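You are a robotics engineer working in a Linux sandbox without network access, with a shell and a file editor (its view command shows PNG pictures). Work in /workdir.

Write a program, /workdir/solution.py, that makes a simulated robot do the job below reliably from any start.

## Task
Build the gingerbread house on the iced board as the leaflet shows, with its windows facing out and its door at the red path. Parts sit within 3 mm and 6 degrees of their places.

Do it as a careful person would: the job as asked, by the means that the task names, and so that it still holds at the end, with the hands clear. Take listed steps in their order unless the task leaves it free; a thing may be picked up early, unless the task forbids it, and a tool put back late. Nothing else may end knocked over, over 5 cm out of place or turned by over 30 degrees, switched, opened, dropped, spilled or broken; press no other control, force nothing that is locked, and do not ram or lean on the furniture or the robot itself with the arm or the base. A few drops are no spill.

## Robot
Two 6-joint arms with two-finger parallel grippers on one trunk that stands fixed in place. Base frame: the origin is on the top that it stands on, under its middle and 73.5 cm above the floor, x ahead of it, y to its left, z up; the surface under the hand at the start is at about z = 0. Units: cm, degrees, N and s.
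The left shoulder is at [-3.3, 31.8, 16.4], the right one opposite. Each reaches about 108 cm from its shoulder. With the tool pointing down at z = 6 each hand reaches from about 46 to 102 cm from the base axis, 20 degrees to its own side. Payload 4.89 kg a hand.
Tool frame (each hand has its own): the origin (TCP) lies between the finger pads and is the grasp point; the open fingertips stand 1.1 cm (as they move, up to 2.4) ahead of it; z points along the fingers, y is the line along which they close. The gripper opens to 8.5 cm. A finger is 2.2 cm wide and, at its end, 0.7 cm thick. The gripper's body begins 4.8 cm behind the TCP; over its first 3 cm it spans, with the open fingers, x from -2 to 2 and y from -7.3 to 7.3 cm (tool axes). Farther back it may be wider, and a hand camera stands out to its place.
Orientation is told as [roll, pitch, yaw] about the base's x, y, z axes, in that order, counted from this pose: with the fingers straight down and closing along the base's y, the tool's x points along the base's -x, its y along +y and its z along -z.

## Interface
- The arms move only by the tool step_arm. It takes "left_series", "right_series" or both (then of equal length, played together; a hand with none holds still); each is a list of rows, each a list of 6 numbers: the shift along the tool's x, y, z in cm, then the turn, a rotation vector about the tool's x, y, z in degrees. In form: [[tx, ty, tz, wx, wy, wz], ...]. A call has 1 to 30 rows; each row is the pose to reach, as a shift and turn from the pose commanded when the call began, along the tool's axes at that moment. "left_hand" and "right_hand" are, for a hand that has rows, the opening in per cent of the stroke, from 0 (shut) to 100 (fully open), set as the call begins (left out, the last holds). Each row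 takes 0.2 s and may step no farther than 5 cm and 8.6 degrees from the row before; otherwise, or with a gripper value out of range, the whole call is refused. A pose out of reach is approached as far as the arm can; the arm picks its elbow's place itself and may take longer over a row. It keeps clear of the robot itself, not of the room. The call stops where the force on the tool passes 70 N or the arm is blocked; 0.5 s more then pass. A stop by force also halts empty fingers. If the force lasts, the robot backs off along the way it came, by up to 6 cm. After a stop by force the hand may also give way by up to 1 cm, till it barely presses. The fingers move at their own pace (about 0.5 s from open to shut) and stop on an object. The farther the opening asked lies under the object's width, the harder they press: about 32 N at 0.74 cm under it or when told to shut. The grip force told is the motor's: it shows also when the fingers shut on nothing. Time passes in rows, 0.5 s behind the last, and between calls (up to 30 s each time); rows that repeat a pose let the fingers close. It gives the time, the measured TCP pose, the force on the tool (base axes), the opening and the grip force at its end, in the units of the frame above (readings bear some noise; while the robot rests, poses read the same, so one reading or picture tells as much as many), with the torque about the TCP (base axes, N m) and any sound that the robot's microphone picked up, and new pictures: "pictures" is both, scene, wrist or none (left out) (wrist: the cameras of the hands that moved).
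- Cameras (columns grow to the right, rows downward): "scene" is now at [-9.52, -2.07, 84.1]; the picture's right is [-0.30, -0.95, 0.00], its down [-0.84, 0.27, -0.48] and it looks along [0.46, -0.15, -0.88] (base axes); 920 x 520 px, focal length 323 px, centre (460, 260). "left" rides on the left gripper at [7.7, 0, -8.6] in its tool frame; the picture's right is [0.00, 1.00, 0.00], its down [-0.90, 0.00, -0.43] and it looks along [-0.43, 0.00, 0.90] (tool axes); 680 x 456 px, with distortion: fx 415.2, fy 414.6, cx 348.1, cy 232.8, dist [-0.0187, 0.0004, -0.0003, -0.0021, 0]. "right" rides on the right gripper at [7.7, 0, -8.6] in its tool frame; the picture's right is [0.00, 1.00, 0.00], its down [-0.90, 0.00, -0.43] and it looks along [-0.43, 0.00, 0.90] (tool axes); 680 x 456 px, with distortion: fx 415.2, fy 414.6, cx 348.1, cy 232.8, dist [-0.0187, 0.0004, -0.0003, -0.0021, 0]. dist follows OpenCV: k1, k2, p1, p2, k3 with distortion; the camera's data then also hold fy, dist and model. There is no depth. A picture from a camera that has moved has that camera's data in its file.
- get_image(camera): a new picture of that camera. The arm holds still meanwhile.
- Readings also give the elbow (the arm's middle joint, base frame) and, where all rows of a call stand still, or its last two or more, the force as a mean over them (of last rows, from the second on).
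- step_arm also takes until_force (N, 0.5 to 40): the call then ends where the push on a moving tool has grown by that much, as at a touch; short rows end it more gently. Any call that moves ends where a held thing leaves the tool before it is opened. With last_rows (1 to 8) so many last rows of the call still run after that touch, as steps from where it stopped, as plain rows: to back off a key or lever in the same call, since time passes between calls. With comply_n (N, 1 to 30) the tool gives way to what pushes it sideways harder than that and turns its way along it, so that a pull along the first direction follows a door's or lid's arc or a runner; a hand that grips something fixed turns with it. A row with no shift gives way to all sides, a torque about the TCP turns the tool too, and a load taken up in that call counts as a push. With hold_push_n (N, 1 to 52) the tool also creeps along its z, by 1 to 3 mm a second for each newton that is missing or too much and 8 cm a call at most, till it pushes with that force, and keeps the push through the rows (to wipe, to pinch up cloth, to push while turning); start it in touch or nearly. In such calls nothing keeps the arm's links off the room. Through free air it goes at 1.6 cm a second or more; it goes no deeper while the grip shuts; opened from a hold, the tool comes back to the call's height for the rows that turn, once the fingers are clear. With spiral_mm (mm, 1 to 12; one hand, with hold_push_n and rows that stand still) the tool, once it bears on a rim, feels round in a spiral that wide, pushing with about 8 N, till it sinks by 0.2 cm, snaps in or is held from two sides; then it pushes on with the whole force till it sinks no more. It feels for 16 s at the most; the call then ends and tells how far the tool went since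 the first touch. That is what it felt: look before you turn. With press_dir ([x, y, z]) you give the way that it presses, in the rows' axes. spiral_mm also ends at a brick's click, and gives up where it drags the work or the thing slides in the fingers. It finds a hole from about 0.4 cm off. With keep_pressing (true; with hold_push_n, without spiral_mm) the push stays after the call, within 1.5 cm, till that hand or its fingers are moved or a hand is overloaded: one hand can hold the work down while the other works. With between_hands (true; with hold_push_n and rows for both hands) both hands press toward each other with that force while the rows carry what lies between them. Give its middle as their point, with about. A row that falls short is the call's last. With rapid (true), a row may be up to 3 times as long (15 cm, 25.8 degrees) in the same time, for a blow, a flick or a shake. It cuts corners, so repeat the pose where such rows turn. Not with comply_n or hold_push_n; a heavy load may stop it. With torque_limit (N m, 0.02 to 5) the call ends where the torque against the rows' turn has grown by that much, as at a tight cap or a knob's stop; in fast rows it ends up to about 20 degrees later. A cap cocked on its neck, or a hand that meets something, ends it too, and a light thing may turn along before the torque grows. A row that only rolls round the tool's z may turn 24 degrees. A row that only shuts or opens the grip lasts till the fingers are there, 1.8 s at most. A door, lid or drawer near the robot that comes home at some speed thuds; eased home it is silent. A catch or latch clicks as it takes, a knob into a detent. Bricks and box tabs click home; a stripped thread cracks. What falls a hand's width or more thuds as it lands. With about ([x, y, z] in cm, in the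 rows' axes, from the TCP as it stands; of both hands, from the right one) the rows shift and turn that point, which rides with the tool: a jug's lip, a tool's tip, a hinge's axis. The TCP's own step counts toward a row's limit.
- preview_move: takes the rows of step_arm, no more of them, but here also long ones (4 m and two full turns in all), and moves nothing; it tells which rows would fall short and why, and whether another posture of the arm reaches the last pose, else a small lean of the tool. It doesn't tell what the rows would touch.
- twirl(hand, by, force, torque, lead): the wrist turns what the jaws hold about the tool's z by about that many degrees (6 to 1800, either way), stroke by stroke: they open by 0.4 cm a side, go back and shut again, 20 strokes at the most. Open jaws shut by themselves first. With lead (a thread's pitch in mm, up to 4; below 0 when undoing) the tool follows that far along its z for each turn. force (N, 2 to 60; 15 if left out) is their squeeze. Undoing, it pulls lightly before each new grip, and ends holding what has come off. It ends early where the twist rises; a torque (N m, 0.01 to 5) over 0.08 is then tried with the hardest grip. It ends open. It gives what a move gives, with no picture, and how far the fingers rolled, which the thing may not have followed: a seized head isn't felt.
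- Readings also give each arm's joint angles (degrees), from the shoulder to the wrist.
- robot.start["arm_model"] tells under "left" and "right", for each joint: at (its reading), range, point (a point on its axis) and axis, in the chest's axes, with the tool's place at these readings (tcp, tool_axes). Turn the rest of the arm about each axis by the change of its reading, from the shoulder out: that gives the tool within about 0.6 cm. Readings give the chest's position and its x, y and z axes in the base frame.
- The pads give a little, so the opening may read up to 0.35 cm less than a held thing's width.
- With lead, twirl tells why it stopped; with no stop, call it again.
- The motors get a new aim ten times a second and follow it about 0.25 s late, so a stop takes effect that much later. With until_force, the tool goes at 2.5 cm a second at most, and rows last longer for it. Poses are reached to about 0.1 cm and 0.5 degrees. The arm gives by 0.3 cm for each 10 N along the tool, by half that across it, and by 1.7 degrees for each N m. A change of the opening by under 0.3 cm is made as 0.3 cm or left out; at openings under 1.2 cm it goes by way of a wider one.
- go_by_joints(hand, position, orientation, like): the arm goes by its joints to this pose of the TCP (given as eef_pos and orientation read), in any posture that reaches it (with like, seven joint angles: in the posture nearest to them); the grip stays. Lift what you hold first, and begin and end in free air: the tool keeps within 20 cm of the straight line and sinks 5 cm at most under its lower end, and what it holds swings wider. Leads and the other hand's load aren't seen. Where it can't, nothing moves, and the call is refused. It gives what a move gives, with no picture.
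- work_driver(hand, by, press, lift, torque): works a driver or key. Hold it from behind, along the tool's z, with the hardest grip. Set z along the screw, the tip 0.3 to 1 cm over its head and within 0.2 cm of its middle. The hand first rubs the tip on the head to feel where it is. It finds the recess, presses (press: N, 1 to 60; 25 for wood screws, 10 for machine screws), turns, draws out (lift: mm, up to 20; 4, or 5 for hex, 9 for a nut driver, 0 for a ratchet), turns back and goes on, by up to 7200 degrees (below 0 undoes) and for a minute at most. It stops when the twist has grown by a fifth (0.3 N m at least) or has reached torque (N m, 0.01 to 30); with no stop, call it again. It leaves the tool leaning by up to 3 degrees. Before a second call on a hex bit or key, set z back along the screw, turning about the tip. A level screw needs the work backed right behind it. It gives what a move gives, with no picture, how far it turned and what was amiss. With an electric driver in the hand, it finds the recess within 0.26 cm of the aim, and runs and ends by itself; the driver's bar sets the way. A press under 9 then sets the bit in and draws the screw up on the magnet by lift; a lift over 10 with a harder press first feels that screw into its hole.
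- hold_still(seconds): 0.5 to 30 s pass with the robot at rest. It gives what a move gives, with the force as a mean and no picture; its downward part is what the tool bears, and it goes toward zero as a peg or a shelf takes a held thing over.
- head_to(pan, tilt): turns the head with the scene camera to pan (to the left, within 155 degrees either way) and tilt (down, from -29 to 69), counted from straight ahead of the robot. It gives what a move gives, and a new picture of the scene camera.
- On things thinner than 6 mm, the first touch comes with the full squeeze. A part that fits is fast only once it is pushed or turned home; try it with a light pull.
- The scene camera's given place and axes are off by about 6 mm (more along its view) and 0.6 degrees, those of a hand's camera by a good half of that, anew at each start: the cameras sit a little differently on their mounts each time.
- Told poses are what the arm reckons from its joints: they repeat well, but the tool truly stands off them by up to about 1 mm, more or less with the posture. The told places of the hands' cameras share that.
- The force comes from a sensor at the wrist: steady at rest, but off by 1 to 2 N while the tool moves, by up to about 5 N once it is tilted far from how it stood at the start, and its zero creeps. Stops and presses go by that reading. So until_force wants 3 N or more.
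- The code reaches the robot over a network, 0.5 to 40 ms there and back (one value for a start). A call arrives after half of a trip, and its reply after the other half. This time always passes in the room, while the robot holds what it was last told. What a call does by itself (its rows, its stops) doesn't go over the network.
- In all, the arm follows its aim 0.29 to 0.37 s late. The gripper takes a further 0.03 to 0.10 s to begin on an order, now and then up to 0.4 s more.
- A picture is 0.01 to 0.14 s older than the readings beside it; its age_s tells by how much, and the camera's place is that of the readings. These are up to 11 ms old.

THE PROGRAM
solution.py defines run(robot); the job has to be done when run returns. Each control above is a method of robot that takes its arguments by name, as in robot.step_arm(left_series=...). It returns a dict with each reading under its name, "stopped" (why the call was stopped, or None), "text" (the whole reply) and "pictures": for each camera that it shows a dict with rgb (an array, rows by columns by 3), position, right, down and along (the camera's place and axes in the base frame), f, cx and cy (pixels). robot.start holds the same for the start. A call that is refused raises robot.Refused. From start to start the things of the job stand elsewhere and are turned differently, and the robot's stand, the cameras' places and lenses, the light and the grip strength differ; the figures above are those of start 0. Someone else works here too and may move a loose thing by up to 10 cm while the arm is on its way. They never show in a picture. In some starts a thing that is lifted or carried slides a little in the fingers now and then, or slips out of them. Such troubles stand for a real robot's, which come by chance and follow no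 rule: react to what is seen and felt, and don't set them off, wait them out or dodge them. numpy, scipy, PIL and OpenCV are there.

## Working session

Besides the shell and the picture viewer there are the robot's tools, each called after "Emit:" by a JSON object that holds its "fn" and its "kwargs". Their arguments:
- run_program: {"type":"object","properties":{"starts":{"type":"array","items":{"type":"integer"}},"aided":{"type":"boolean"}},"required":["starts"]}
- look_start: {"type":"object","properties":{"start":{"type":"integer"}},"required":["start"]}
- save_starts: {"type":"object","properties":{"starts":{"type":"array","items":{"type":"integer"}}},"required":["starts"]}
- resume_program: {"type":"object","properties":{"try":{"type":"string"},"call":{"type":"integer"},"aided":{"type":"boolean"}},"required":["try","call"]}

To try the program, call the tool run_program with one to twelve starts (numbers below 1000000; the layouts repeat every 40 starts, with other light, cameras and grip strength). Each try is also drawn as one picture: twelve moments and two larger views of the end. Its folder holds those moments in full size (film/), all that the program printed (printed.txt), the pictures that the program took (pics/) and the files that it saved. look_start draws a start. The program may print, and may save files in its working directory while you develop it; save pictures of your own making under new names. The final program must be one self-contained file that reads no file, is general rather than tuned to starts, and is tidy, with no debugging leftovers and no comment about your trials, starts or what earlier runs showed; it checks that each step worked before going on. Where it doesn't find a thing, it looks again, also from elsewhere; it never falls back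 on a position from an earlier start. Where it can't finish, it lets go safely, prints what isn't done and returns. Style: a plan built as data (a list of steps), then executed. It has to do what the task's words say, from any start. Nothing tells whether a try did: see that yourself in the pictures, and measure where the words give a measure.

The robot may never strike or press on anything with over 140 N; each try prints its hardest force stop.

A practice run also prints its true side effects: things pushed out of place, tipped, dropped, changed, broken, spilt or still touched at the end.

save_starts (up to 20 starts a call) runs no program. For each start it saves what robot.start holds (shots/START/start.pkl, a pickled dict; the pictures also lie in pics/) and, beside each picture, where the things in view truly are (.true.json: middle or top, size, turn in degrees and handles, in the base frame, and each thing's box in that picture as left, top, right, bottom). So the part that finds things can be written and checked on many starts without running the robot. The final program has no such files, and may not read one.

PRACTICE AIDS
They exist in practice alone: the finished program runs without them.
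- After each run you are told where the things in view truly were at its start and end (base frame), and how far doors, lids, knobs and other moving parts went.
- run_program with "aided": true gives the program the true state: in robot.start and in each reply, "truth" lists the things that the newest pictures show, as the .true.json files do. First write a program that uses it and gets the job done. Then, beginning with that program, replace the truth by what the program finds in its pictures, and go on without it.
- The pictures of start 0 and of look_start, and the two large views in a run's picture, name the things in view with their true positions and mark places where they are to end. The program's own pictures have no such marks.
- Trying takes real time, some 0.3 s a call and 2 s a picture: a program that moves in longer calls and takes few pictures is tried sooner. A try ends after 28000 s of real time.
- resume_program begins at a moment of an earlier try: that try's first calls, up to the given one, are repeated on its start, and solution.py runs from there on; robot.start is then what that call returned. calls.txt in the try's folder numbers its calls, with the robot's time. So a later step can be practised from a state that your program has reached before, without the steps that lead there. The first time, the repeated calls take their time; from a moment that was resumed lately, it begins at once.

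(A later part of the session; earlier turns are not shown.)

```bash
cd /workdir; cat src/h_builder.py
```

```text
# ------------------------------------------------------------------ planning

BACK_OFF = 7.5                      # from a grasp to where the hand looks at it
HOVER = 3.0                         # from a seat's mouth to where the part waits over it
FRONT = np.array([34, 0, 0])        # both arms get there with ease


@dataclass
class Move:
    """One way to carry a part to a new place."""
    cost: float
    part: Thing
    arm: Arm
    grasp: Grasp
    goal: Thing


class Planner(Scout):
    """Chooses the arm, the grasp and the place for each move."""

    def __init__(self, robot):
        super().__init__(robot)
        self.failures = Counter()       # of each (arm, grasp)

    def options(self, part, spot, grasps):
        """The cost of each (arm, grasp) that can take the part from this spot or leave it there."""
        found = {}
        for arm in self.arms:
            space = self.space(arm, part)
            for grip, group in groupby(grasps, lambda grasp: grasp.grip) if arm.calibrated or not spot.depth else ():
                group = list(group)
                tools = spot.pose @ np.array([grasp.place for grasp in group])
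                gaps, home = np.full(len(tools), 9.0), arm.linkage.joints(tools)
                stations = [(tools @ shift(z=-back), grip.opening) for back in np.linspace(0, BACK_OFF, 4)]
                stations += [(pose(out * spot.way_out) @ tools, grip.width) for out in np.linspace(0, spot.depth + HOVER, 4)]
                for poses, width in stations:
                    good = gaps > 0
                    if good.any():
                        joints = arm.linkage.joints(poses)
                        gaps[good] = np.minimum(gaps[good], space.gap(joints[good], width))
                        gaps[~(np.abs(joints - home).max(1) < 40)] = -1
                costs = np.interp(gaps, (0, 0.3, 1), (5, 2, 0)) + np.maximum(0, 45 - home[:, 2]) / 15
                found.update({(arm, grasp): cost + grasp.cost / 2 + self.failures[arm, grasp]
                              for grasp, cost, gap in zip(group, costs, gaps) if gap > 0})
        return found

    def carry(self, part, takes, goal, leaves):
        """The cheapest way for one hand to bring the part to the goal, as a list of one move; empty if there is none."""
        moves = []
        for arm, grasp in takes.keys() & leaves.keys():
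            first, last = arm.linkage.joints([part.pose @ grasp.place, goal.pose @ grasp.place])
            effort = self.effort(arm, first) + np.abs(last - first).max() / 200
            moves.append(Move(takes[arm, grasp] + leaves[arm, grasp] + effort, part, arm, grasp, goal))
        return sorted(moves, key=lambda move: move.cost)[:1]

    def relay(self, part, takes, goal, leaves, tries=20):
        """Two moves by which one hand lifts the part and the other takes it over; empty if there are none."""
        def hand(grasp):
            stations = np.array([grasp.place @ shift(z=-back) for back in (0, 2.5, 5)])
            return carried(stations, hand_balls(grasp.grip.opening)).reshape(1, -1, 4)

        pairs = sorted(((takes[first] + leaves[second], first, second) for first, second in product(takes, leaves)
                        if first[0] is not second[0]), key=lambda pair: pair[0])
        gaps = [ball_gap(hand(first[1]), hand(second[1]))[0] for _, first, second in pairs[:1500]]
        pairs = sorted(((cost + 2 * max(0, 2.5 - gap), first, second) for (cost, first, second), gap in zip(pairs, gaps)
                        if gap > 1), key=lambda pair: pair[0])
        for cost, first, second in pairs[:2 * tries:2]:
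            place = self.meeting(part, first, second)
            if place is not None:
                return [Move(cost, part, *first, part.at(place)), Move(0, part, *second, goal)]
        return []

    def round_trip(self, part, takes, goal, leaves):
        """Three moves by which the part goes to the other hand and comes back in a better grasp; else empty."""
        for between in product(self.arms, part.kind.rescues):
            back = self.relay(part, {between: 0}, goal, leaves, 2) if between[1].grip is FACES else []
            there = self.relay(part, takes, goal, {between: 0}, 2) if back else []
            if there:
                return there[:1] + back
        return []

    def meeting(self, part, *hands):
        """A low pose of the part, over a clear spot, in which both of these (arm, grasp) can hold it; else None."""
        lean = Rotation.align_vectors([-Z], [sum(grasp.place[:3, 2] for _, grasp in hands) + 1e-3])[0].as_matrix()
        frame = pose(axes=lean) @ pose(-corners(part.shape).mean(0))
        spots = np.array(list(product(range(14, 50, 8), range(-36, 24, 8), (8, 13, 19, 26))))
        places = np.array([pose(spot) @ turn(Z, yaw) @ frame for spot, yaw in product(spots, range(0, 360, 30))])
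        gaps = block_gap(carried(places, load_balls(part.shape, np.eye(4))), self.space(hands[0][0], part).blocks) - 1
        for (arm, grasp), back in product(hands, (0, BACK_OFF)):
            places, gaps = places[gaps > 1], gaps[gaps > 1]
            joints = arm.linkage.joints(places @ grasp.place @ shift(z=-back))
            gaps = np.minimum(gaps, self.space(arm, part).gap(joints, grasp.grip.opening))
        places, gaps = places[gaps > 1], gaps[gaps > 1]
        for place in places[np.argsort(places[:, 2, 3] - 2 * np.minimum(gaps, 3))]:
            first, second = (arm.body(arm.linkage.joints(place @ grasp.place))[None] for arm, grasp in hands)
            links = first.shape[1] - len(hand_balls(0))
            if min(ball_gap(first[:, :links], second), ball_gap(second[:, :links], first))[0] > 3.5:
                taker, grasp = hands[1]
                space = Space(taker.linkage, self.space(taker, part).blocks, np.vstack([MAST, first[0] + [0, 0, 0, 1.3]]))
                ready = taker.linkage.joints(place @ grasp.place @ shift(z=-BACK_OFF))[0]
                if space.route(np.array(PARKED[taker.side], float), ready, grasp.grip.opening, tries=0):
                    return place
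        return None

    def clear_spots(self, part):
        """Frames on the table, turned every way, with room for the part; those between it and the board first."""
        spots = Region(self.site.bench, (-8, -36), (52, 10)).grid(3)
        points = np.c_[spots, np.zeros(len(spots))][:, None]
        reach = min(np.linalg.norm(corners(part.shape), axis=1).max(), 7)
        blocks = [(low - 9 * Z, high + 9 * Z, frame, 1) for low, high, frame, _ in self.space(self.arms[0], part).blocks]
        robot = np.vstack([self.space(arm).rest for arm in self.arms])
        room = np.minimum(block_gap(points + [0, 0, 8, 0], blocks) - 1.5, ball_gap(points, robot) - 6) * (spots[:, 0] > 12)
        spots = spots[room > min(reach, room.max() - 0.5)]
        order = np.argsort(np.linalg.norm(spots - (part.middle + self.board.middle) / 2, axis=1))
        return [place for spot in spots[order][:45:3] for place in turns(pose(spot), 45)]

    def stops(self, part):
        """Where the part could be set down on its way: in a rack, or lying as it came."""
        if part.kind.rest is None:
            return self.site.slots(part)
        return [part.at(spot @ part.kind.rest) for spot in self.clear_spots(part)]

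    def anywhere(self, part):
        """Where the held part could be let go just over the table: as it hangs, or with the fingers straight down."""
        spots, hand = [], hand_balls(part.grasp.grip.width)
        for tool in (pose(axes=DOWN), part.holder.tool):
            place, balls = tool @ part.place, carried(tool[None], hand)[0]
            points = apply(place, corners(part.shape))
            foot = np.r_[points.mean(0)[:2], min(points[:, 2].min(), (balls[:, 2] - balls[:, 3]).min() - 0.15)]
            spots += [replace(part.at(spot @ pose(-foot) @ place), askew=True) for spot in self.clear_spots(part)]
        return spots

    def by_stop(self, way, part, takes, ends):
        """A way to a stop from which the part can be carried on to one of the ends, with the cost of both legs."""
        grasps, plans = part.kind.grasps + part.kind.rescues, []
        for stop in self.stops(part) if takes else ():
            there = self.options(part, stop, grasps)
            onward = [cost + there[hand] for _, leaves in ends for hand, cost in leaves.items() if hand in there]
            moves = way(part, takes, stop, there) if onward else []
            if moves:
                plans.append([replace(moves[0], cost=moves[0].cost + min(onward)), *moves[1:]])
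            if len(plans) == (5 if way == self.carry else 1):
                break
        return plans

    def moves(self, step, parts):
        """The moves that bring one of the parts into this step's seat, or else to a stop from which that can be done."""
        kind, best = step.kind, (np.inf, [])
        takes = {part: self.options(part, part, kind.grasps + kind.rescues) for part in parts}
        ends = {part: [(seat, self.options(part, seat, kind.grasps)) for seat in self.site.seats(step)] for part in parts}
        for risk, way, stop in ((0, self.carry, False), (4, self.carry, True), (9, self.relay, False),
                                (13, self.relay, True), (20, self.round_trip, False)):
            for part in parts if best[0] > risk + 2 else ():
                plans = (self.by_stop(way, part, takes[part], ends[part]) if stop
                         else [way(part, takes[part], *end) for end in ends[part]])
                best = min([best] + [(risk + moves[0].cost, moves) for moves in plans if moves], key=lambda plan: plan[0])
        return best[1]

    def choose(self, step):
        """The next moves for this step; a part that lies askew is taken first, if it can be."""
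        parts = [part for part in self.site.all(step.kind.shape) if part.step is None]
        for askew in (True, False):
            moves = self.moves(step, [part for part in parts if part.askew == askew])
            if moves:
                return moves
        for part in parts:
            part.lost = part.askew          # it may not lie as it seemed to
        raise Setback(f"found no way to reach the {step.kind.name}")

    def leeway(self, arm, part, spot):
        """The least room round the hand as it leaves the part there, as that truly sits in the fingers."""
        tools = [spot.pose @ inverse(part.place) @ shift(z=-back) for back in np.linspace(0, BACK_OFF, 4)]
        return self.space(arm, part).gap(arm.linkage.joints(tools), part.grasp.grip.opening).min()

    def watch_room(self, arm, part, goal):
        """The free arm's room while this one sets its part in."""
        tool, space = goal @ inverse(part.place), self.space(self.other(arm))
        space.rest = np.vstack([MAST, *map(arm.body, arm.linkage.joints([arm.tool, tool, tool @ shift(z=-BACK_OFF)]))])
        space.rest[len(MAST):, 3] += 0.6
        return space

    def lookouts(self, arm, part, space):
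        """Poses from which the free hand's camera shows how the held part sits in the fingers, the best first."""
        watcher = self.other(arm)
        others, pinch, options = self.site.scene(part) + arm.cover(), arm.tool @ shift(z=PINCH), []
        known = np.eye(3) + 0.1 * insight(arm.view_from(arm.tool), part.shape, part.pose, pinch, self.site.scene(part))
        for distance in (22, 30, 40):
            for effort, view in self.views(watcher, [part.middle - Z], distance, (-15, -30, -45), space):
                gain = insight(watcher.view_from(view), part.shape, part.pose, pinch, others)
                doubt = np.linalg.eigvalsh(known + gain)[0] ** -0.5
                if gain.trace() > 2 and doubt < 0.55:
                    options.append((doubt + 0.02 * effort, view))
        return [view for _, view in sorted(options, key=lambda option: option[0])]

    def showing(self, arm, part):
        """Poses of the tool in free air, toward the robot's middle, that turn the held part to the other arm."""
        inward = unit((FRONT - part.middle) * [1, 1, 0])
        tools = np.array([pose(part.middle + 16 * Z + way * inward) @ turn(Z, yaw) @ pose(-part.middle) @ arm.tool
                          for way, yaw in product((12, 20, 28, 36), range(-120, 121, 15))])
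        joints = arm.linkage.joints(tools)
        free = self.space(arm, part).gap(joints, arm.width, load_balls(part.shape, part.place)) > 2
        toward = unit((self.other(arm).linkage.shoulder - tools[:, :3, 3]) * [1, 1, 0])
        marks = np.abs((tools[:, :3, 1] * toward).sum(1)) - span(joints - arm.joints) / 200
        return tools[free][np.argsort(-marks[free])]


# ------------------------------------------------------------------ building

NUDGES = [(0, 0), (0, 0), (0.12, 0), (-0.12, 0), (0, 0.12), (0, -0.12), (0.25, 0), (-0.25, 0), (0.4, 0), (-0.4, 0),
          (0, 0.25), (0, -0.25)]   # along the pads and across them, from try to try
GOES = 12                           # at one step, before giving up
TOUCH = 3.5                         # the force that counts as a touch


class Builder(Planner):
    """Takes parts and sets them in."""

    def sight(self, picture, part):
        """Brings the part's pose up to date; tells whether the picture shows it."""
        if isinstance(part.holder, Arm):
            picture.cover = picture.cover + part.holder.cover()
            self.gauge(part.holder, part, [picture])
        elif part.askew:
            part.pictures = part.pictures[-4:] + [picture]
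            place, _ = self.site.measure(part.pictures, part, (0.2, 0.2, 0.2, 2, 2, 2), (0.3, 0.8))
            part.put(place)
            part.lost = self.site.measure([picture], part, (0.1, 0.1, 0.1, 1, 1, 1), (0.25,))[1] < 0.25
            return not part.lost
        elif part.holder is not None:
            if not self.site.refind(picture, part.holder):
                self.relocate(part.holder)
                return False
            place, share = self.site.measure([picture], part, (0.15, 0.05, 0.02, 0.4, 0.1, 0.4), (0.25,))
            if share > 0.42:
                part.put(place)
        elif not self.site.refind(picture, part):
            self.relocate(part)
            return False
        return True

    def close_in(self, arm, part, grasp):
        """Brings the open fingers round the part, looking again at each stage; False if it has moved."""
        picture = self.travel(arm, part.pose @ grasp.place @ shift(z=-BACK_OFF), grasp.grip.opening)
        for back, leeway, pace in ((3.6, 1.5, 1.0), (0, 0.3, 0.3), (0, 0.4, 0.2)):
            before, last = part.pose, pace < 0.3
            if not self.sight(picture, part) or (part.offset(before) > (leeway, 12)).any():
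                return False
            if self.space(arm, part).gap(arm.linkage.joints(part.pose @ grasp.place), grasp.grip.opening)[0] < -0.3:
                return False
            if not arm.follow(arm.line(part.pose @ grasp.place @ shift(z=-back), pace), look=not last, until_force=4):
                arm.back_off(5)
                part.lost = part.askew
                raise Setback(f"the hand touched something on its way to the {part.kind.name}")
            picture = None if last else arm.picture()
        return True

    def take(self, arm, part, grasp):
        """Grips the part and lifts it, or takes it over from the other hand; False if it has moved."""
        grip, giver = grasp.grip, part.holder
        if not self.close_in(arm, part, grasp):
            return False
        for squeeze in grip.squeezes:
            arm.grip(max(grip.width + 0.4, 1.3))
            arm.grip(grip.width - squeeze)
            if arm.reading("finger_force") >= grip.hold:
                break
        else:
            self.let_go(arm, grip)
            part.lost = not isinstance(giver, Arm)
            raise Setback(f"the fingers found no hold on the {part.kind.name}")
        off = to_row(inverse(arm.tool) @ part.pose @ grasp.place) * grip.play
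        lift = (part.depth + HOVER) * part.way_out
        before = part.grasp
        part.go(part.at(from_row(off) @ inverse(grasp.place), arm))
        part.grasp = grasp
        if isinstance(giver, Arm):
            self.let_go(giver, before.grip)
        else:
            arm.follow(arm.line(pose(lift) @ arm.tool, 0.6))
        self.check_hold(arm, part)
        return True

    def check_hold(self, arm, part):
        if not arm.holds(part.grasp.grip):
            raise Setback(f"the {part.kind.name} slipped out of the fingers")

    def gauge(self, arm, part, pictures, least=0.0, most=np.inf):
        """Follows any slide of the held part in the fingers that the pictures show to be within these bounds."""
        pinch, others = arm.tool @ shift(z=PINCH), self.site.scene(part)
        pinch = pinch @ turn(Y, np.degrees(np.arctan2(-pinch[2, 0], -pinch[2, 2])))         # its z points downhill
        if part.shape in SMALL:
            place, share = trace(part.shape, pictures, part.pose, pinch, (0.21, 0, 1.51, 0, 14, 0), others, 1.0)
        else:
            place, share = fit_held(part.shape, pictures, part.pose, pinch, part.grasp.grip, others)
        if part.shape is LOLLIPOP:          # it turns every way between the pads
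            (place, share), least = self.site.stick(pictures, part, place), 0
        moved = apply(place, corners(part.shape)) - apply(part.pose, corners(part.shape))
        if share > 0.45 and least < np.linalg.norm(moved, axis=1).max() < most:
            part.put(place)

    def post_watcher(self, arm, part, goal):
        """Brings the free hand to where it sees the held part; gives that arm, or None if it cannot."""
        watcher, space = self.other(arm), self.watch_room(arm, part, goal)
        for view in self.lookouts(arm, part, space)[:9:2]:
            with suppress(Setback):
                watcher.trail = self.drive(watcher, watcher.linkage.joints(view)[0], STROKE, True, space)
                return watcher
        return None

    def show(self, arm, part, seat):
        """Holds the part out where the other hand's camera can tell how it sits in the fingers, and brings it back."""
        for tool in self.showing(arm, part)[:9:4]:
            self.travel(arm, tool)
            watcher = self.post_watcher(arm, part, part.pose)
            if watcher is not None:
                self.gauge(arm, part, self.pictures(arm, watcher, seat), 0.2)
                break
        self.hover(arm, part, seat)

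    def pictures(self, arm, watcher, seat):
        """What the watching hand's camera shows, if there is one, and the working hand's."""
        if watcher is None:
            return [arm.picture()]
        picture = watcher.picture()
        picture.cover = picture.cover + arm.cover()
        if seat.shape in SMALL and seat.holder is self.board:       # there the working hand sees little of the board
            self.board.place = self.site.seen(picture, self.board)
        return [self.site.aligned(picture, seat.holder), arm.picture()]

    def let_go(self, arm, grip):
        """Opens the fingers by stages, so that the part is not jolted, and draws the hand back."""
        for width in (grip.width - 0.2, grip.width + 0.15) if grip is CANDY else ():
            arm.grip(width)
        arm.grip(min(grip.width + 1.4, STROKE))
        arm.back_off(BACK_OFF)

    def lower(self, arm, part, goal, way, heights):
        """Lowers the part through these heights over the goal, up to a touch; gives the height that is left."""
        if not arm.follow([pose(height * way) @ goal @ inverse(part.place) for height in heights], until_force=TOUCH):
            self.check_hold(arm, part)
            arm.follow([pose(0.12 * way) @ arm.tool] * 2)
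        return (part.pose[:3, 3] - goal[:3, 3]) @ way

    def lay_down(self, arm, part, spot):
        self.travel(arm, shift(z=HOVER) @ spot.pose @ inverse(part.place))
        self.check_hold(arm, part)
        self.lower(arm, part, spot.pose, Z, creep(0.0))
        part.go(spot)
        part.lost = spot.askew or part.shape is LOLLIPOP          # that may roll
        self.let_go(arm, part.grasp.grip)

    def hover(self, arm, part, seat):
        """Brings the part over its seat, and makes sure where that is."""
        for _ in range(3):
            before = seat.pose
            picture = self.travel(arm, before @ shift(z=seat.depth + HOVER) @ inverse(part.place))
            self.check_hold(arm, part)
            if self.site.refind(picture, seat.holder) and apart(before, seat.pose)[0] < 0.6:
                return
        seat.holder.lost = True
        raise Setback(f"the {part.kind.name}'s seat is out of sight")

    def plumb(self, arm, part, seat, across):
        """Feels how low the held part hangs, by setting it on the rim beside its seat."""
        rim = max((part.at(pose(side * across) @ seat.pose @ shift(z=seat.depth)) for side in (0.7, -0.7)),
                  key=partial(self.leeway, arm, part)).pose
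        self.poise(arm, part, rim, HOVER)
        left = self.lower(arm, part, rim, seat.way_out, np.linspace(HOVER, 0.1, 29))
        part.put(pose((0.1 - left) * seat.way_out) @ part.pose)
        self.poise(arm, part, rim, HOVER)

    def set_in(self, arm, part, seat):
        """Sets the held part into its seat on the board or in a rack, feeling for the way in; gives pictures of it."""
        self.hover(arm, part, seat)
        watcher, grip, plumbed = self.post_watcher(arm, part, seat.pose), part.grasp.grip, False
        heights, blind = creep(seat.depth), grip.blind and watcher is None
        along = unit(np.cross(arm.tool[:3, 1], seat.way_out))
        across, height = np.cross(along, seat.way_out), heights[0]
        for attempt, nudge in enumerate(NUDGES):
            if not blind:
                pictures = self.pictures(arm, watcher, seat)
                self.gauge(arm, part, pictures, 0.2 * (not attempt or not watcher), 1.2 if plumbed else np.inf)
            elif attempt < 2 and not plumbed:
                self.show(arm, part, seat)
            self.check_hold(arm, part)
            if seat.holder is self.board and self.leeway(arm, part, seat) < -0.6:
                self.poise(arm, part, seat.pose, heights[0])
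                raise Setback(f"the {part.kind.name} has turned too far in the fingers")
            aim = pose(nudge[0] * along + nudge[1] * across) @ seat.pose
            self.poise(arm, part, aim, height)
            left = self.lower(arm, part, aim, seat.way_out, heights[heights < height])
            self.check_hold(arm, part)
            if left < 0.3 or attempt >= 2 and left < seat.depth - 0.4:
                break
            on_rim, too_high = left > seat.depth - 0.2, left > seat.depth + 0.6
            if attempt == len(NUDGES) - 1 or too_high and plumbed:
                self.poise(arm, part, aim, heights[0])
                raise Setback(f"the {part.kind.name} does not go in")
            afresh = too_high or attempt == 0 and (on_rim or blind) or on_rim and watcher and part.shape in SMALL
            height = heights[0] if afresh else min(left + 0.45, heights[0])
            self.poise(arm, part, aim, height)
            if too_high:
                self.plumb(arm, part, seat, across)
                plumbed = True
        if grip is CANDY and any(nudge):    # it stands only with its ball right over the hole
            self.poise(arm, part, seat.pose, left)
        part.go(seat)
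        self.let_go(arm, grip)
        return self.pictures(arm, watcher, seat)

    def poise(self, arm, part, aim, height):
        arm.follow(arm.line(aim @ shift(z=height) @ inverse(part.place), 0.3))

    def deliver(self, arm, part, goal):
        """Leaves the held part at the goal, and sees whether it sits there."""
        if goal.holder is None:
            self.lay_down(arm, part, goal)
            return
        pictures = self.set_in(arm, part, goal)
        if self.site.sits(pictures, part):
            self.note(part, part.pose, pictures)
        else:
            part.mislay()

    def put_aside(self, places, arm, part):
        """Leaves the held part at the handiest of the places that this function names."""
        places = [place for place in places(part) if self.leeway(arm, part, place) > 0.3]
        if places:
            self.deliver(arm, part, min(places[:24], key=lambda place: part.offset(place.pose)[1]))

    def pass_on(self, arm, part):
        """Hands the held part to the other arm, which leaves it in its seat or at a stop."""
        takes = {(arm, replace(part.grasp, place=inverse(part.place))): 0}
        for goal in self.site.next_seats(part) + self.stops(part)[:24:5]:
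            moves = self.relay(part, takes, goal, self.options(part, goal, part.kind.grasps))
            if moves:
                return self.perform(moves)

    def clear_hands(self):
        """Puts back what the hands hold, by the best way that works; what has slipped out counts as lost."""
        to_stop, to_seat, to_table = (partial(self.put_aside, places)
                                      for places in (self.stops, self.site.next_seats, self.anywhere))
        for part in [part for arm in self.arms for part in self.site.on(arm)]:
            for way in (to_stop, to_stop, to_seat, self.pass_on, to_table):
                with suppress(Setback):
                    if part.holder in self.arms and part.holder.holds(part.grasp.grip):
                        way(part.holder, part)
            if part.holder in self.arms:
                arm = part.holder
                if arm.holds(part.grasp.grip):
                    raise Setback(f"found no place to put the {part.kind.name} down")
                part.mislay()
                arm.follow(arm.line(shift(z=8) @ arm.tool, 1.0))

    def perform(self, moves):
        """Makes the moves; a grasp that goes wrong costs more from then on."""
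        for move in moves:
            self.failures[move.arm, move.grasp] += 1
            taken = move.part.holder is move.arm or self.take(move.arm, move.part, move.grasp)
            if taken and move is moves[-1]:
                self.deliver(move.arm, move.part, move.goal)
            elif taken:
                self.travel(move.arm, move.goal.pose @ inverse(move.part.place))
                self.check_hold(move.arm, move.part)
            self.failures[move.arm, move.grasp] -= 1
            if not taken:
                return

    def do(self, step):
        """Has one go at a step of the plan; after the last one, looks the house over."""
        try:
            self.clear_hands()
            self.prepare()
            if step in self.site.undone()[:1]:
                self.perform(self.choose(step))
            if not self.site.undone():
                self.inspect()
        except Setback as setback:
            print(f"{step.name}: {setback}.")

    def withdraw(self):
        """Empties the hands and moves them clear."""
        for action in [self.clear_hands] + [partial(self.make_room, arm) for arm in self.arms]:
            try:
                action()
            except Setback as setback:
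                print(f"While withdrawing: {setback}.")


def creep(depth):
    """Heights by which to lower a part into a seat that deep: slowly at the seat's mouth and near its floor."""
    heights = [depth + HOVER]
    while heights[-1] > 0:
        slow = abs(heights[-1] - depth) < 0.45 or heights[-1] < 1.1
        heights.append(max(heights[-1] - (0.07 if slow else 0.2), 0))
    return np.array(heights)


def run(robot):
    builder, goes = Builder(robot), Counter()
    while undone := builder.site.undone():
        goes[undone[0]] += 1
        if goes[undone[0]] > GOES:
            print(f"Not done: {', '.join(step.name for step in undone)}.")
            break
        builder.do(undone[0])
    builder.withdraw()
```

```bash
cd /workdir; cat src/g_scout.py
```

```text
# -------------------------------------------------------- getting about, looking

class Scout:
    """Moves the arms about the site, one at a time, and finds what is on it."""

    def __init__(self, robot):
        self.link, self.site = Link(robot), Site()
        self.arms = [Arm(self.link, side) for side in ("left", "right")]

    @property
    def board(self):
        return self.site.all(BOARD)[0]

    def other(self, arm):
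        return self.arms[arm is self.arms[0]]

    def load(self, arm):
        return next(iter(self.site.on(arm)), None)

    def space(self, arm, but=None, parked=True):
        """The arm's room, with the other arm parked or where it is."""
        other = self.other(arm)
        body = other.body(PARKED[other.side] if parked else other.joints) + [0, 0, 0, 1]
        body[:7, 3] += 0.3                  # the robot itself keeps well off its bases
        return Space(arm.linkage, self.site.keep_out() + self.site.blocks(but), np.vstack([MAST, body]))

    def drive(self, arm, joints, width=None, look=False, space=None):
        """Moves the arm by a free way, which it gives; the fingers go to the given opening where they have room."""
        part = self.load(arm)
        load = None if part is None else load_balls(part.shape, part.place)
        space, change = space or self.space(arm, part, parked=False), width is not None and abs(width - arm.width) > 0.3
        if change and space.gap(arm.joints, width)[0] > 1:
            arm.grip(width)
            change = False
        way = space.route(arm.joints, joints, arm.width, load, arm.trail)
        if way is None or Space(arm.linkage, [], space.rest).gap(joints, arm.width, load)[0] < -0.5:
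            raise Setback(f"found no free way for the {arm.side} arm")
        arm.trail = []
        if not arm.follow(arm.sweep(way), look=look and not change):
            raise Setback(f"the {arm.side} arm was stopped on its way")
        if change:
            arm.grip(width, look)
        return way

    def park(self, arm):
        if np.abs(arm.joints - PARKED[arm.side]).max() > 3 and self.load(arm) is None:
            self.drive(arm, np.array(PARKED[arm.side], float))

    def make_room(self, arm):
        """Parks the other arm; if this one is in its way, this one goes first."""
        try:
            self.park(self.other(arm))
        except Setback:
            (self.step_aside if self.load(arm) else self.park)(arm)
            self.park(self.other(arm))

    def step_aside(self, arm):
        """Takes the held part to the nearest place that leaves the other arm a way home."""
        other, part = self.other(arm), self.load(arm)
        load, homeward = load_balls(part.shape, part.place), unit((arm.linkage.shoulder - arm.tool[:3, 3]) * [1, 1, 0])
        places = arm.linkage.joints([pose(way * homeward + up * Z) @ arm.tool @ shift(z=-back)
                                     for way, up, back in product((0, 10, 20, 30), (0, 8, 16), (0, 8, 16))])
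        places = places[self.space(arm, part, parked=False).gap(places, arm.width, load) > 2]
        for joints in places[np.argsort(span(places - arm.joints))]:
            space = self.space(other, part)
            space.rest = np.vstack([MAST, arm.body(joints) + [0, 0, 0, 1.3], *carried(arm.linkage.chain(joints)[0], load)])
            if space.route(other.joints, np.array(PARKED[other.side], float), other.width, tries=30):
                return self.drive(arm, joints)

    def travel(self, arm, tool, width=None):
        """Brings the tool there, with the other arm out of the way, and takes a picture."""
        self.make_room(arm)
        self.drive(arm, arm.linkage.joints(tool)[0], width, look=True)
        return arm.picture()

    def effort(self, arm, joints):
        """About how long it takes to get there, in tens of seconds."""
        other = self.other(arm)
        return (span(joints - arm.joints) + span(other.joints - PARKED[other.side])) / 200

    def views(self, arm, spots, distance, tilts=(0, -20, 20), space=None):
        """(effort, tool) for the free poses from which the arm's camera has one of the spots in its middle."""
        aim = pose(-apply(arm.mount, distance * Z))
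        tools = np.array([pose(spot) @ turn(Z, yaw) @ pose(axes=DOWN) @ turn(Y, tilt) @ aim
                          for spot, yaw, tilt in product(spots, range(0, 360, 30), tilts)])
        joints = arm.linkage.joints(tools)
        free = (space or self.space(arm)).gap(joints, STROKE) > 2
        return list(zip(self.effort(arm, joints[free]), tools[free]))

    def sees(self, arm, tool, points, but=None):
        """Which of the points the camera would show, past the things and the robot."""
        camera, other = tool @ arm.mount, self.other(arm)
        ahead = apply(inverse(camera), points)
        seen = (np.abs(ahead[:, 0]) < 0.7 * ahead[:, 2]) & (np.abs(ahead[:, 1] / ahead[:, 2] + 0.15) < 0.3)
        if seen.any():
            sight = np.linspace(points[seen], np.broadcast_to(camera[:3, 3], points[seen].shape), 12, axis=1)[:, 1:-3]
            sight = np.concatenate([sight, np.zeros((*sight.shape[:2], 1))], 2)
            limbs = [limb[0] for limb in arm.linkage.balls(arm.linkage.joints(tool))[1:3]]
            robot = np.vstack([MAST, other.body(PARKED[other.side]), *limbs])
            seen[seen] = (ball_gap(sight, robot) > 1) & (block_gap(sight, self.site.blocks(but)) > 0)
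        return seen

    def look_at(self, thing, distance, tilts=(0, -20, 20)):
        """A picture of the thing from the handiest place that shows it, else None."""
        return next(iter(self.look_round(thing, apply(thing.pose, thing.shape.spot), distance, tilts, 1)), None)

    def look_round(self, thing, spot, distance, tilts, count):
        """Pictures of a spot, from directions that differ as much as the room allows."""
        options, chosen = [], []
        for farther in (1, 1.3, 1.7):
            options += [(effort + 4 * farther, arm, tool) for arm in self.arms if self.load(arm) is None
                        for effort, tool in self.views(arm, [spot], farther * distance, tilts)
                        if self.sees(arm, tool, spot[None] + 2 * Z, thing)[0]]
            if len(options) >= 4 * count - 3:
                break
        sides = [unit((tool @ arm.mount)[:3, 3] - spot) for _, arm, tool in options]
        for _ in range(min(count, len(options))):
            chosen.append(max(set(range(len(options))) - set(chosen), key=lambda index: min(
                [8 * np.linalg.norm(sides[index] - sides[old]) for old in chosen], default=0) - options[index][0]))
        return [self.travel(*options[index][1:], STROKE)
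                for index in sorted(chosen, key=lambda index: options[index][1] is not options[chosen[0]][1])]

    def confirm(self, thing, distance, tilts=(0, -20, 20)):
        """Takes a better look at what may be a thing; gives it with its new mark."""
        picture = self.look_at(thing, distance, tilts)
        return (thing, 0.0) if picture is None else self.site.spot(picture, thing.shape, thing.around(14))

    def relocate(self, thing):
        """Looks from farther off for a thing that is not seen where it was."""
        before, thing.lost, thing.faint = thing.pose, True, False
        for distance in (34, 44, 26):
            picture = self.look_at(thing, distance)
            if picture is not None and self.site.refind(picture, thing):
                thing.lost, thing.faint = False, thing.offset(before)[0] < 0.5
                return
        raise Setback("something is not where it was")

    def retrieve(self, part):
        """Finds a part that has fallen or gone: by looking round its last place, then round anything unexplained."""
        for spot in chain([part.middle], self.leads(part)):
            part.put(pose(spot - part.middle) @ part.pose)
            pictures = self.look_round(part, np.r_[spot[:2], np.clip(spot[2] - 2, 1, 8)], 30, (5, -15, -30), 4)
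            place, mark = self.site.seek(pictures, part) if pictures else (None, 0)
            if mark > 0.3:
                return self.note(part, place, pictures)
        raise Setback(f"did not find the {part.kind.name}")

    def leads(self, part):
        """Spots of the kit's area where pictures show the part's colours and nothing known explains them."""
        tried = []
        for picture in self.scout(self.site.area(), 6):
            spots = picture.on_level(Surprise(picture, self.site.scene(), self.site.area()).patches(part.shape), 1.5)
            spots = spots[::len(spots) // 500 + 1]
            for old in tried:
                spots = spots[np.linalg.norm(spots - old, axis=1) > 7]
            crowd = (np.linalg.norm(spots[:, None] - spots, axis=2) < 3).sum(1)
            if crowd.max(initial=0) > 20:
                tried.append(spots[crowd.argmax()])
                yield tried[-1]

    def note(self, part, place, pictures):
        """Takes down where a part is seen: in its seat, in a rack, lying as it came, or askew."""
        part.go(Thing(part.shape, place, askew=True))
        part.pictures = pictures
        spots = [(spot, step) for step in self.site.undone() if step.kind is part.kind for spot in self.site.seats(step)]
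        for spot, step in spots + [(spot, None) for spot in self.site.slots(part)]:
            if (part.offset(spot.pose) < TOLERANCE).all():
                part.go(spot)
                part.step = step
                return
            if (part.offset(spot.pose) < (spot.depth + 0.8, 16)).all():
                part.depth = spot.depth
        if part.shape is LOLLIPOP and not part.depth:
            part.place = levelled(place)

    def scout(self, region, count=9):
        """Pictures of the region, each of what has been seen least so far."""
        cells = region.grid(4, 1.0)
        worth = np.ones(len(cells))
        for _ in range(count):
            options = [(effort, arm, tool) for arm in self.arms
                       for effort, tool in self.views(arm, region.grid(12), 42)]
            options = options[::len(options) // 150 + 1]
            if not options:
                return
            seen = [self.sees(arm, tool, cells) for _, arm, tool in options]
            best = np.argmax([worth[shown].sum() / (2 + option[0]) for shown, option in zip(seen, options)])
            worth[seen[best]] *= 0.1
            yield self.travel(*options[best][1:], STROKE)

    def find_bench(self):
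        """Clears the head's view and finds the plate rack, from which the bench is laid out."""
        for arm in self.arms:
            arm.follow(arm.line(shift(z=max(0, 42 - arm.tool[2, 3])) @ arm.tool))
        for arm in self.arms:
            self.park(arm)
        ahead = Region(np.eye(4), (10, -70), (62, 45))
        overviews = (Picture(self.link.call("head_to", pan=pan, tilt=tilt)["pictures"]["scene"])
                     for pan, tilt in ((-25, 58), (10, 50), (-55, 50)))
        for picture in chain(overviews, self.scout(ahead)):
            rack, mark = self.site.spot(picture, PLATE_RACK, ahead)
            if mark > 0.3:
                self.site.bench = rack.pose
                rack, mark = self.confirm(rack, 40, (0, -20))
            self.site.bench = None
            if mark > 0.38:
                self.site.bench = pose(rack.pose[:3, 3] * [1, 1, 0]) @ turn(Z, heading(rack.pose))
                return self.site.add(rack)
        raise Setback("found no rack with the walls and gables")

    def take_stock(self):
        """Looks over the kit's area till everything is found."""
        pictures = self.scout(self.site.area())
        while self.site.missing():
            picture = next(pictures, None)
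            if picture is None:
                raise Setback("did not find all of the kit")
            for shape in self.site.missing():
                thing, mark = self.site.spot(picture, shape, self.site.area())
                if 0.1 < mark < 0.45 and BOARD not in self.site.missing():
                    thing, mark = self.confirm(thing, *((48, (-20, -35)) if shape is LEAFLET else (26,)))
                    mark += 0.07
                if mark >= 0.45:
                    self.site.add(thing)

    def calibrate(self, arm):
        """Finds how the camera truly sits on the hand, from varied views of the board or the plate rack."""
        for model in (self.board, self.site.all(PLATE_RACK)[0]):
            spots = apply(model.pose, np.c_[rectangle(4.5, 3.5), np.full(4, 2)])
            options = [tool for _, tool in sorted(self.views(arm, spots, 24), key=lambda view: view[0])]
            if len(options) >= 12:
                break
        else:
            return
        tools = options[:1]
        while len(tools) < 6:
            tools.append(max(options, key=lambda tool: min(np.dot(apart(tool, old), [4, 1]) for old in tools)))
        tools.sort(key=lambda tool: arm.linkage.joints(tool)[0, 5] * np.sign(-arm.joints[5]))
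        pictures = [self.travel(arm, tool, STROKE) for tool in tools]
        if model is self.board:
            model.place = max((model.place, model.place @ turn(Z, 180)), key=partial(path_shown, pictures))
        flat = pose(model.pose[:3, 3] * [1, 1, 0]) @ turn(Z, heading(model.pose))
        fit = fit_views(self.site.whole(model), pictures,
                        lambda row: [(flat @ from_row(row[:6]), each.tool @ arm.mount @ from_row(row[6:]))
                                     for each in pictures],
                        (1, 1, 0.06, 0.1, 0.1, 3, 0.4, 0.4, 0.4, 0.5, 0.5, 0.5), 1.2, self.site.scene(model))
        if fit.share < 0.5:
            self.relocate(model)
            raise Setback("the views of the board disagree")
        model.place, arm.mount = flat @ from_row(fit.values[:6]), arm.mount @ from_row(fit.values[6:])
        arm.calibrated = True
        for thing in self.site.on(None):
            for picture in thing.pictures:
                if picture.arm is arm and thing is not model:
                    picture.camera = picture.tool @ arm.mount
                    self.site.refind(picture, thing)

    def prepare(self):
        """Makes sure that the bench and the kit are known and that the cameras are calibrated."""
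        if self.site.bench is None:
            self.find_bench()
        self.take_stock()
        for arm in sorted(self.arms, key=lambda arm: self.effort(arm, arm.joints)):
            if not arm.calibrated:
                self.calibrate(arm)
        lost = [thing for thing in self.site.things if thing.lost]
        for thing in lost:
            (self.retrieve if thing.kind else self.relocate)(thing)
        if any(thing.step is None for thing in lost):       # it may have struck others as it fell
            self.inspect()

    def inspect(self):
        """Looks round the house, and more closely at any part that does not seem to sit right any more."""
        parts = self.site.exposed()
        pictures = self.look_round(self.board, apply(self.board.pose, 5 * Z), 30, (-15, -30), 4) if parts else []
        for picture in pictures[:1]:
            self.site.refind(picture, self.board)
        pictures = [self.site.aligned(picture, self.board) for picture in pictures]
        for part in parts:
            if not self.site.sits(pictures, part):
                part.mislay()
                self.retrieve(part)
```

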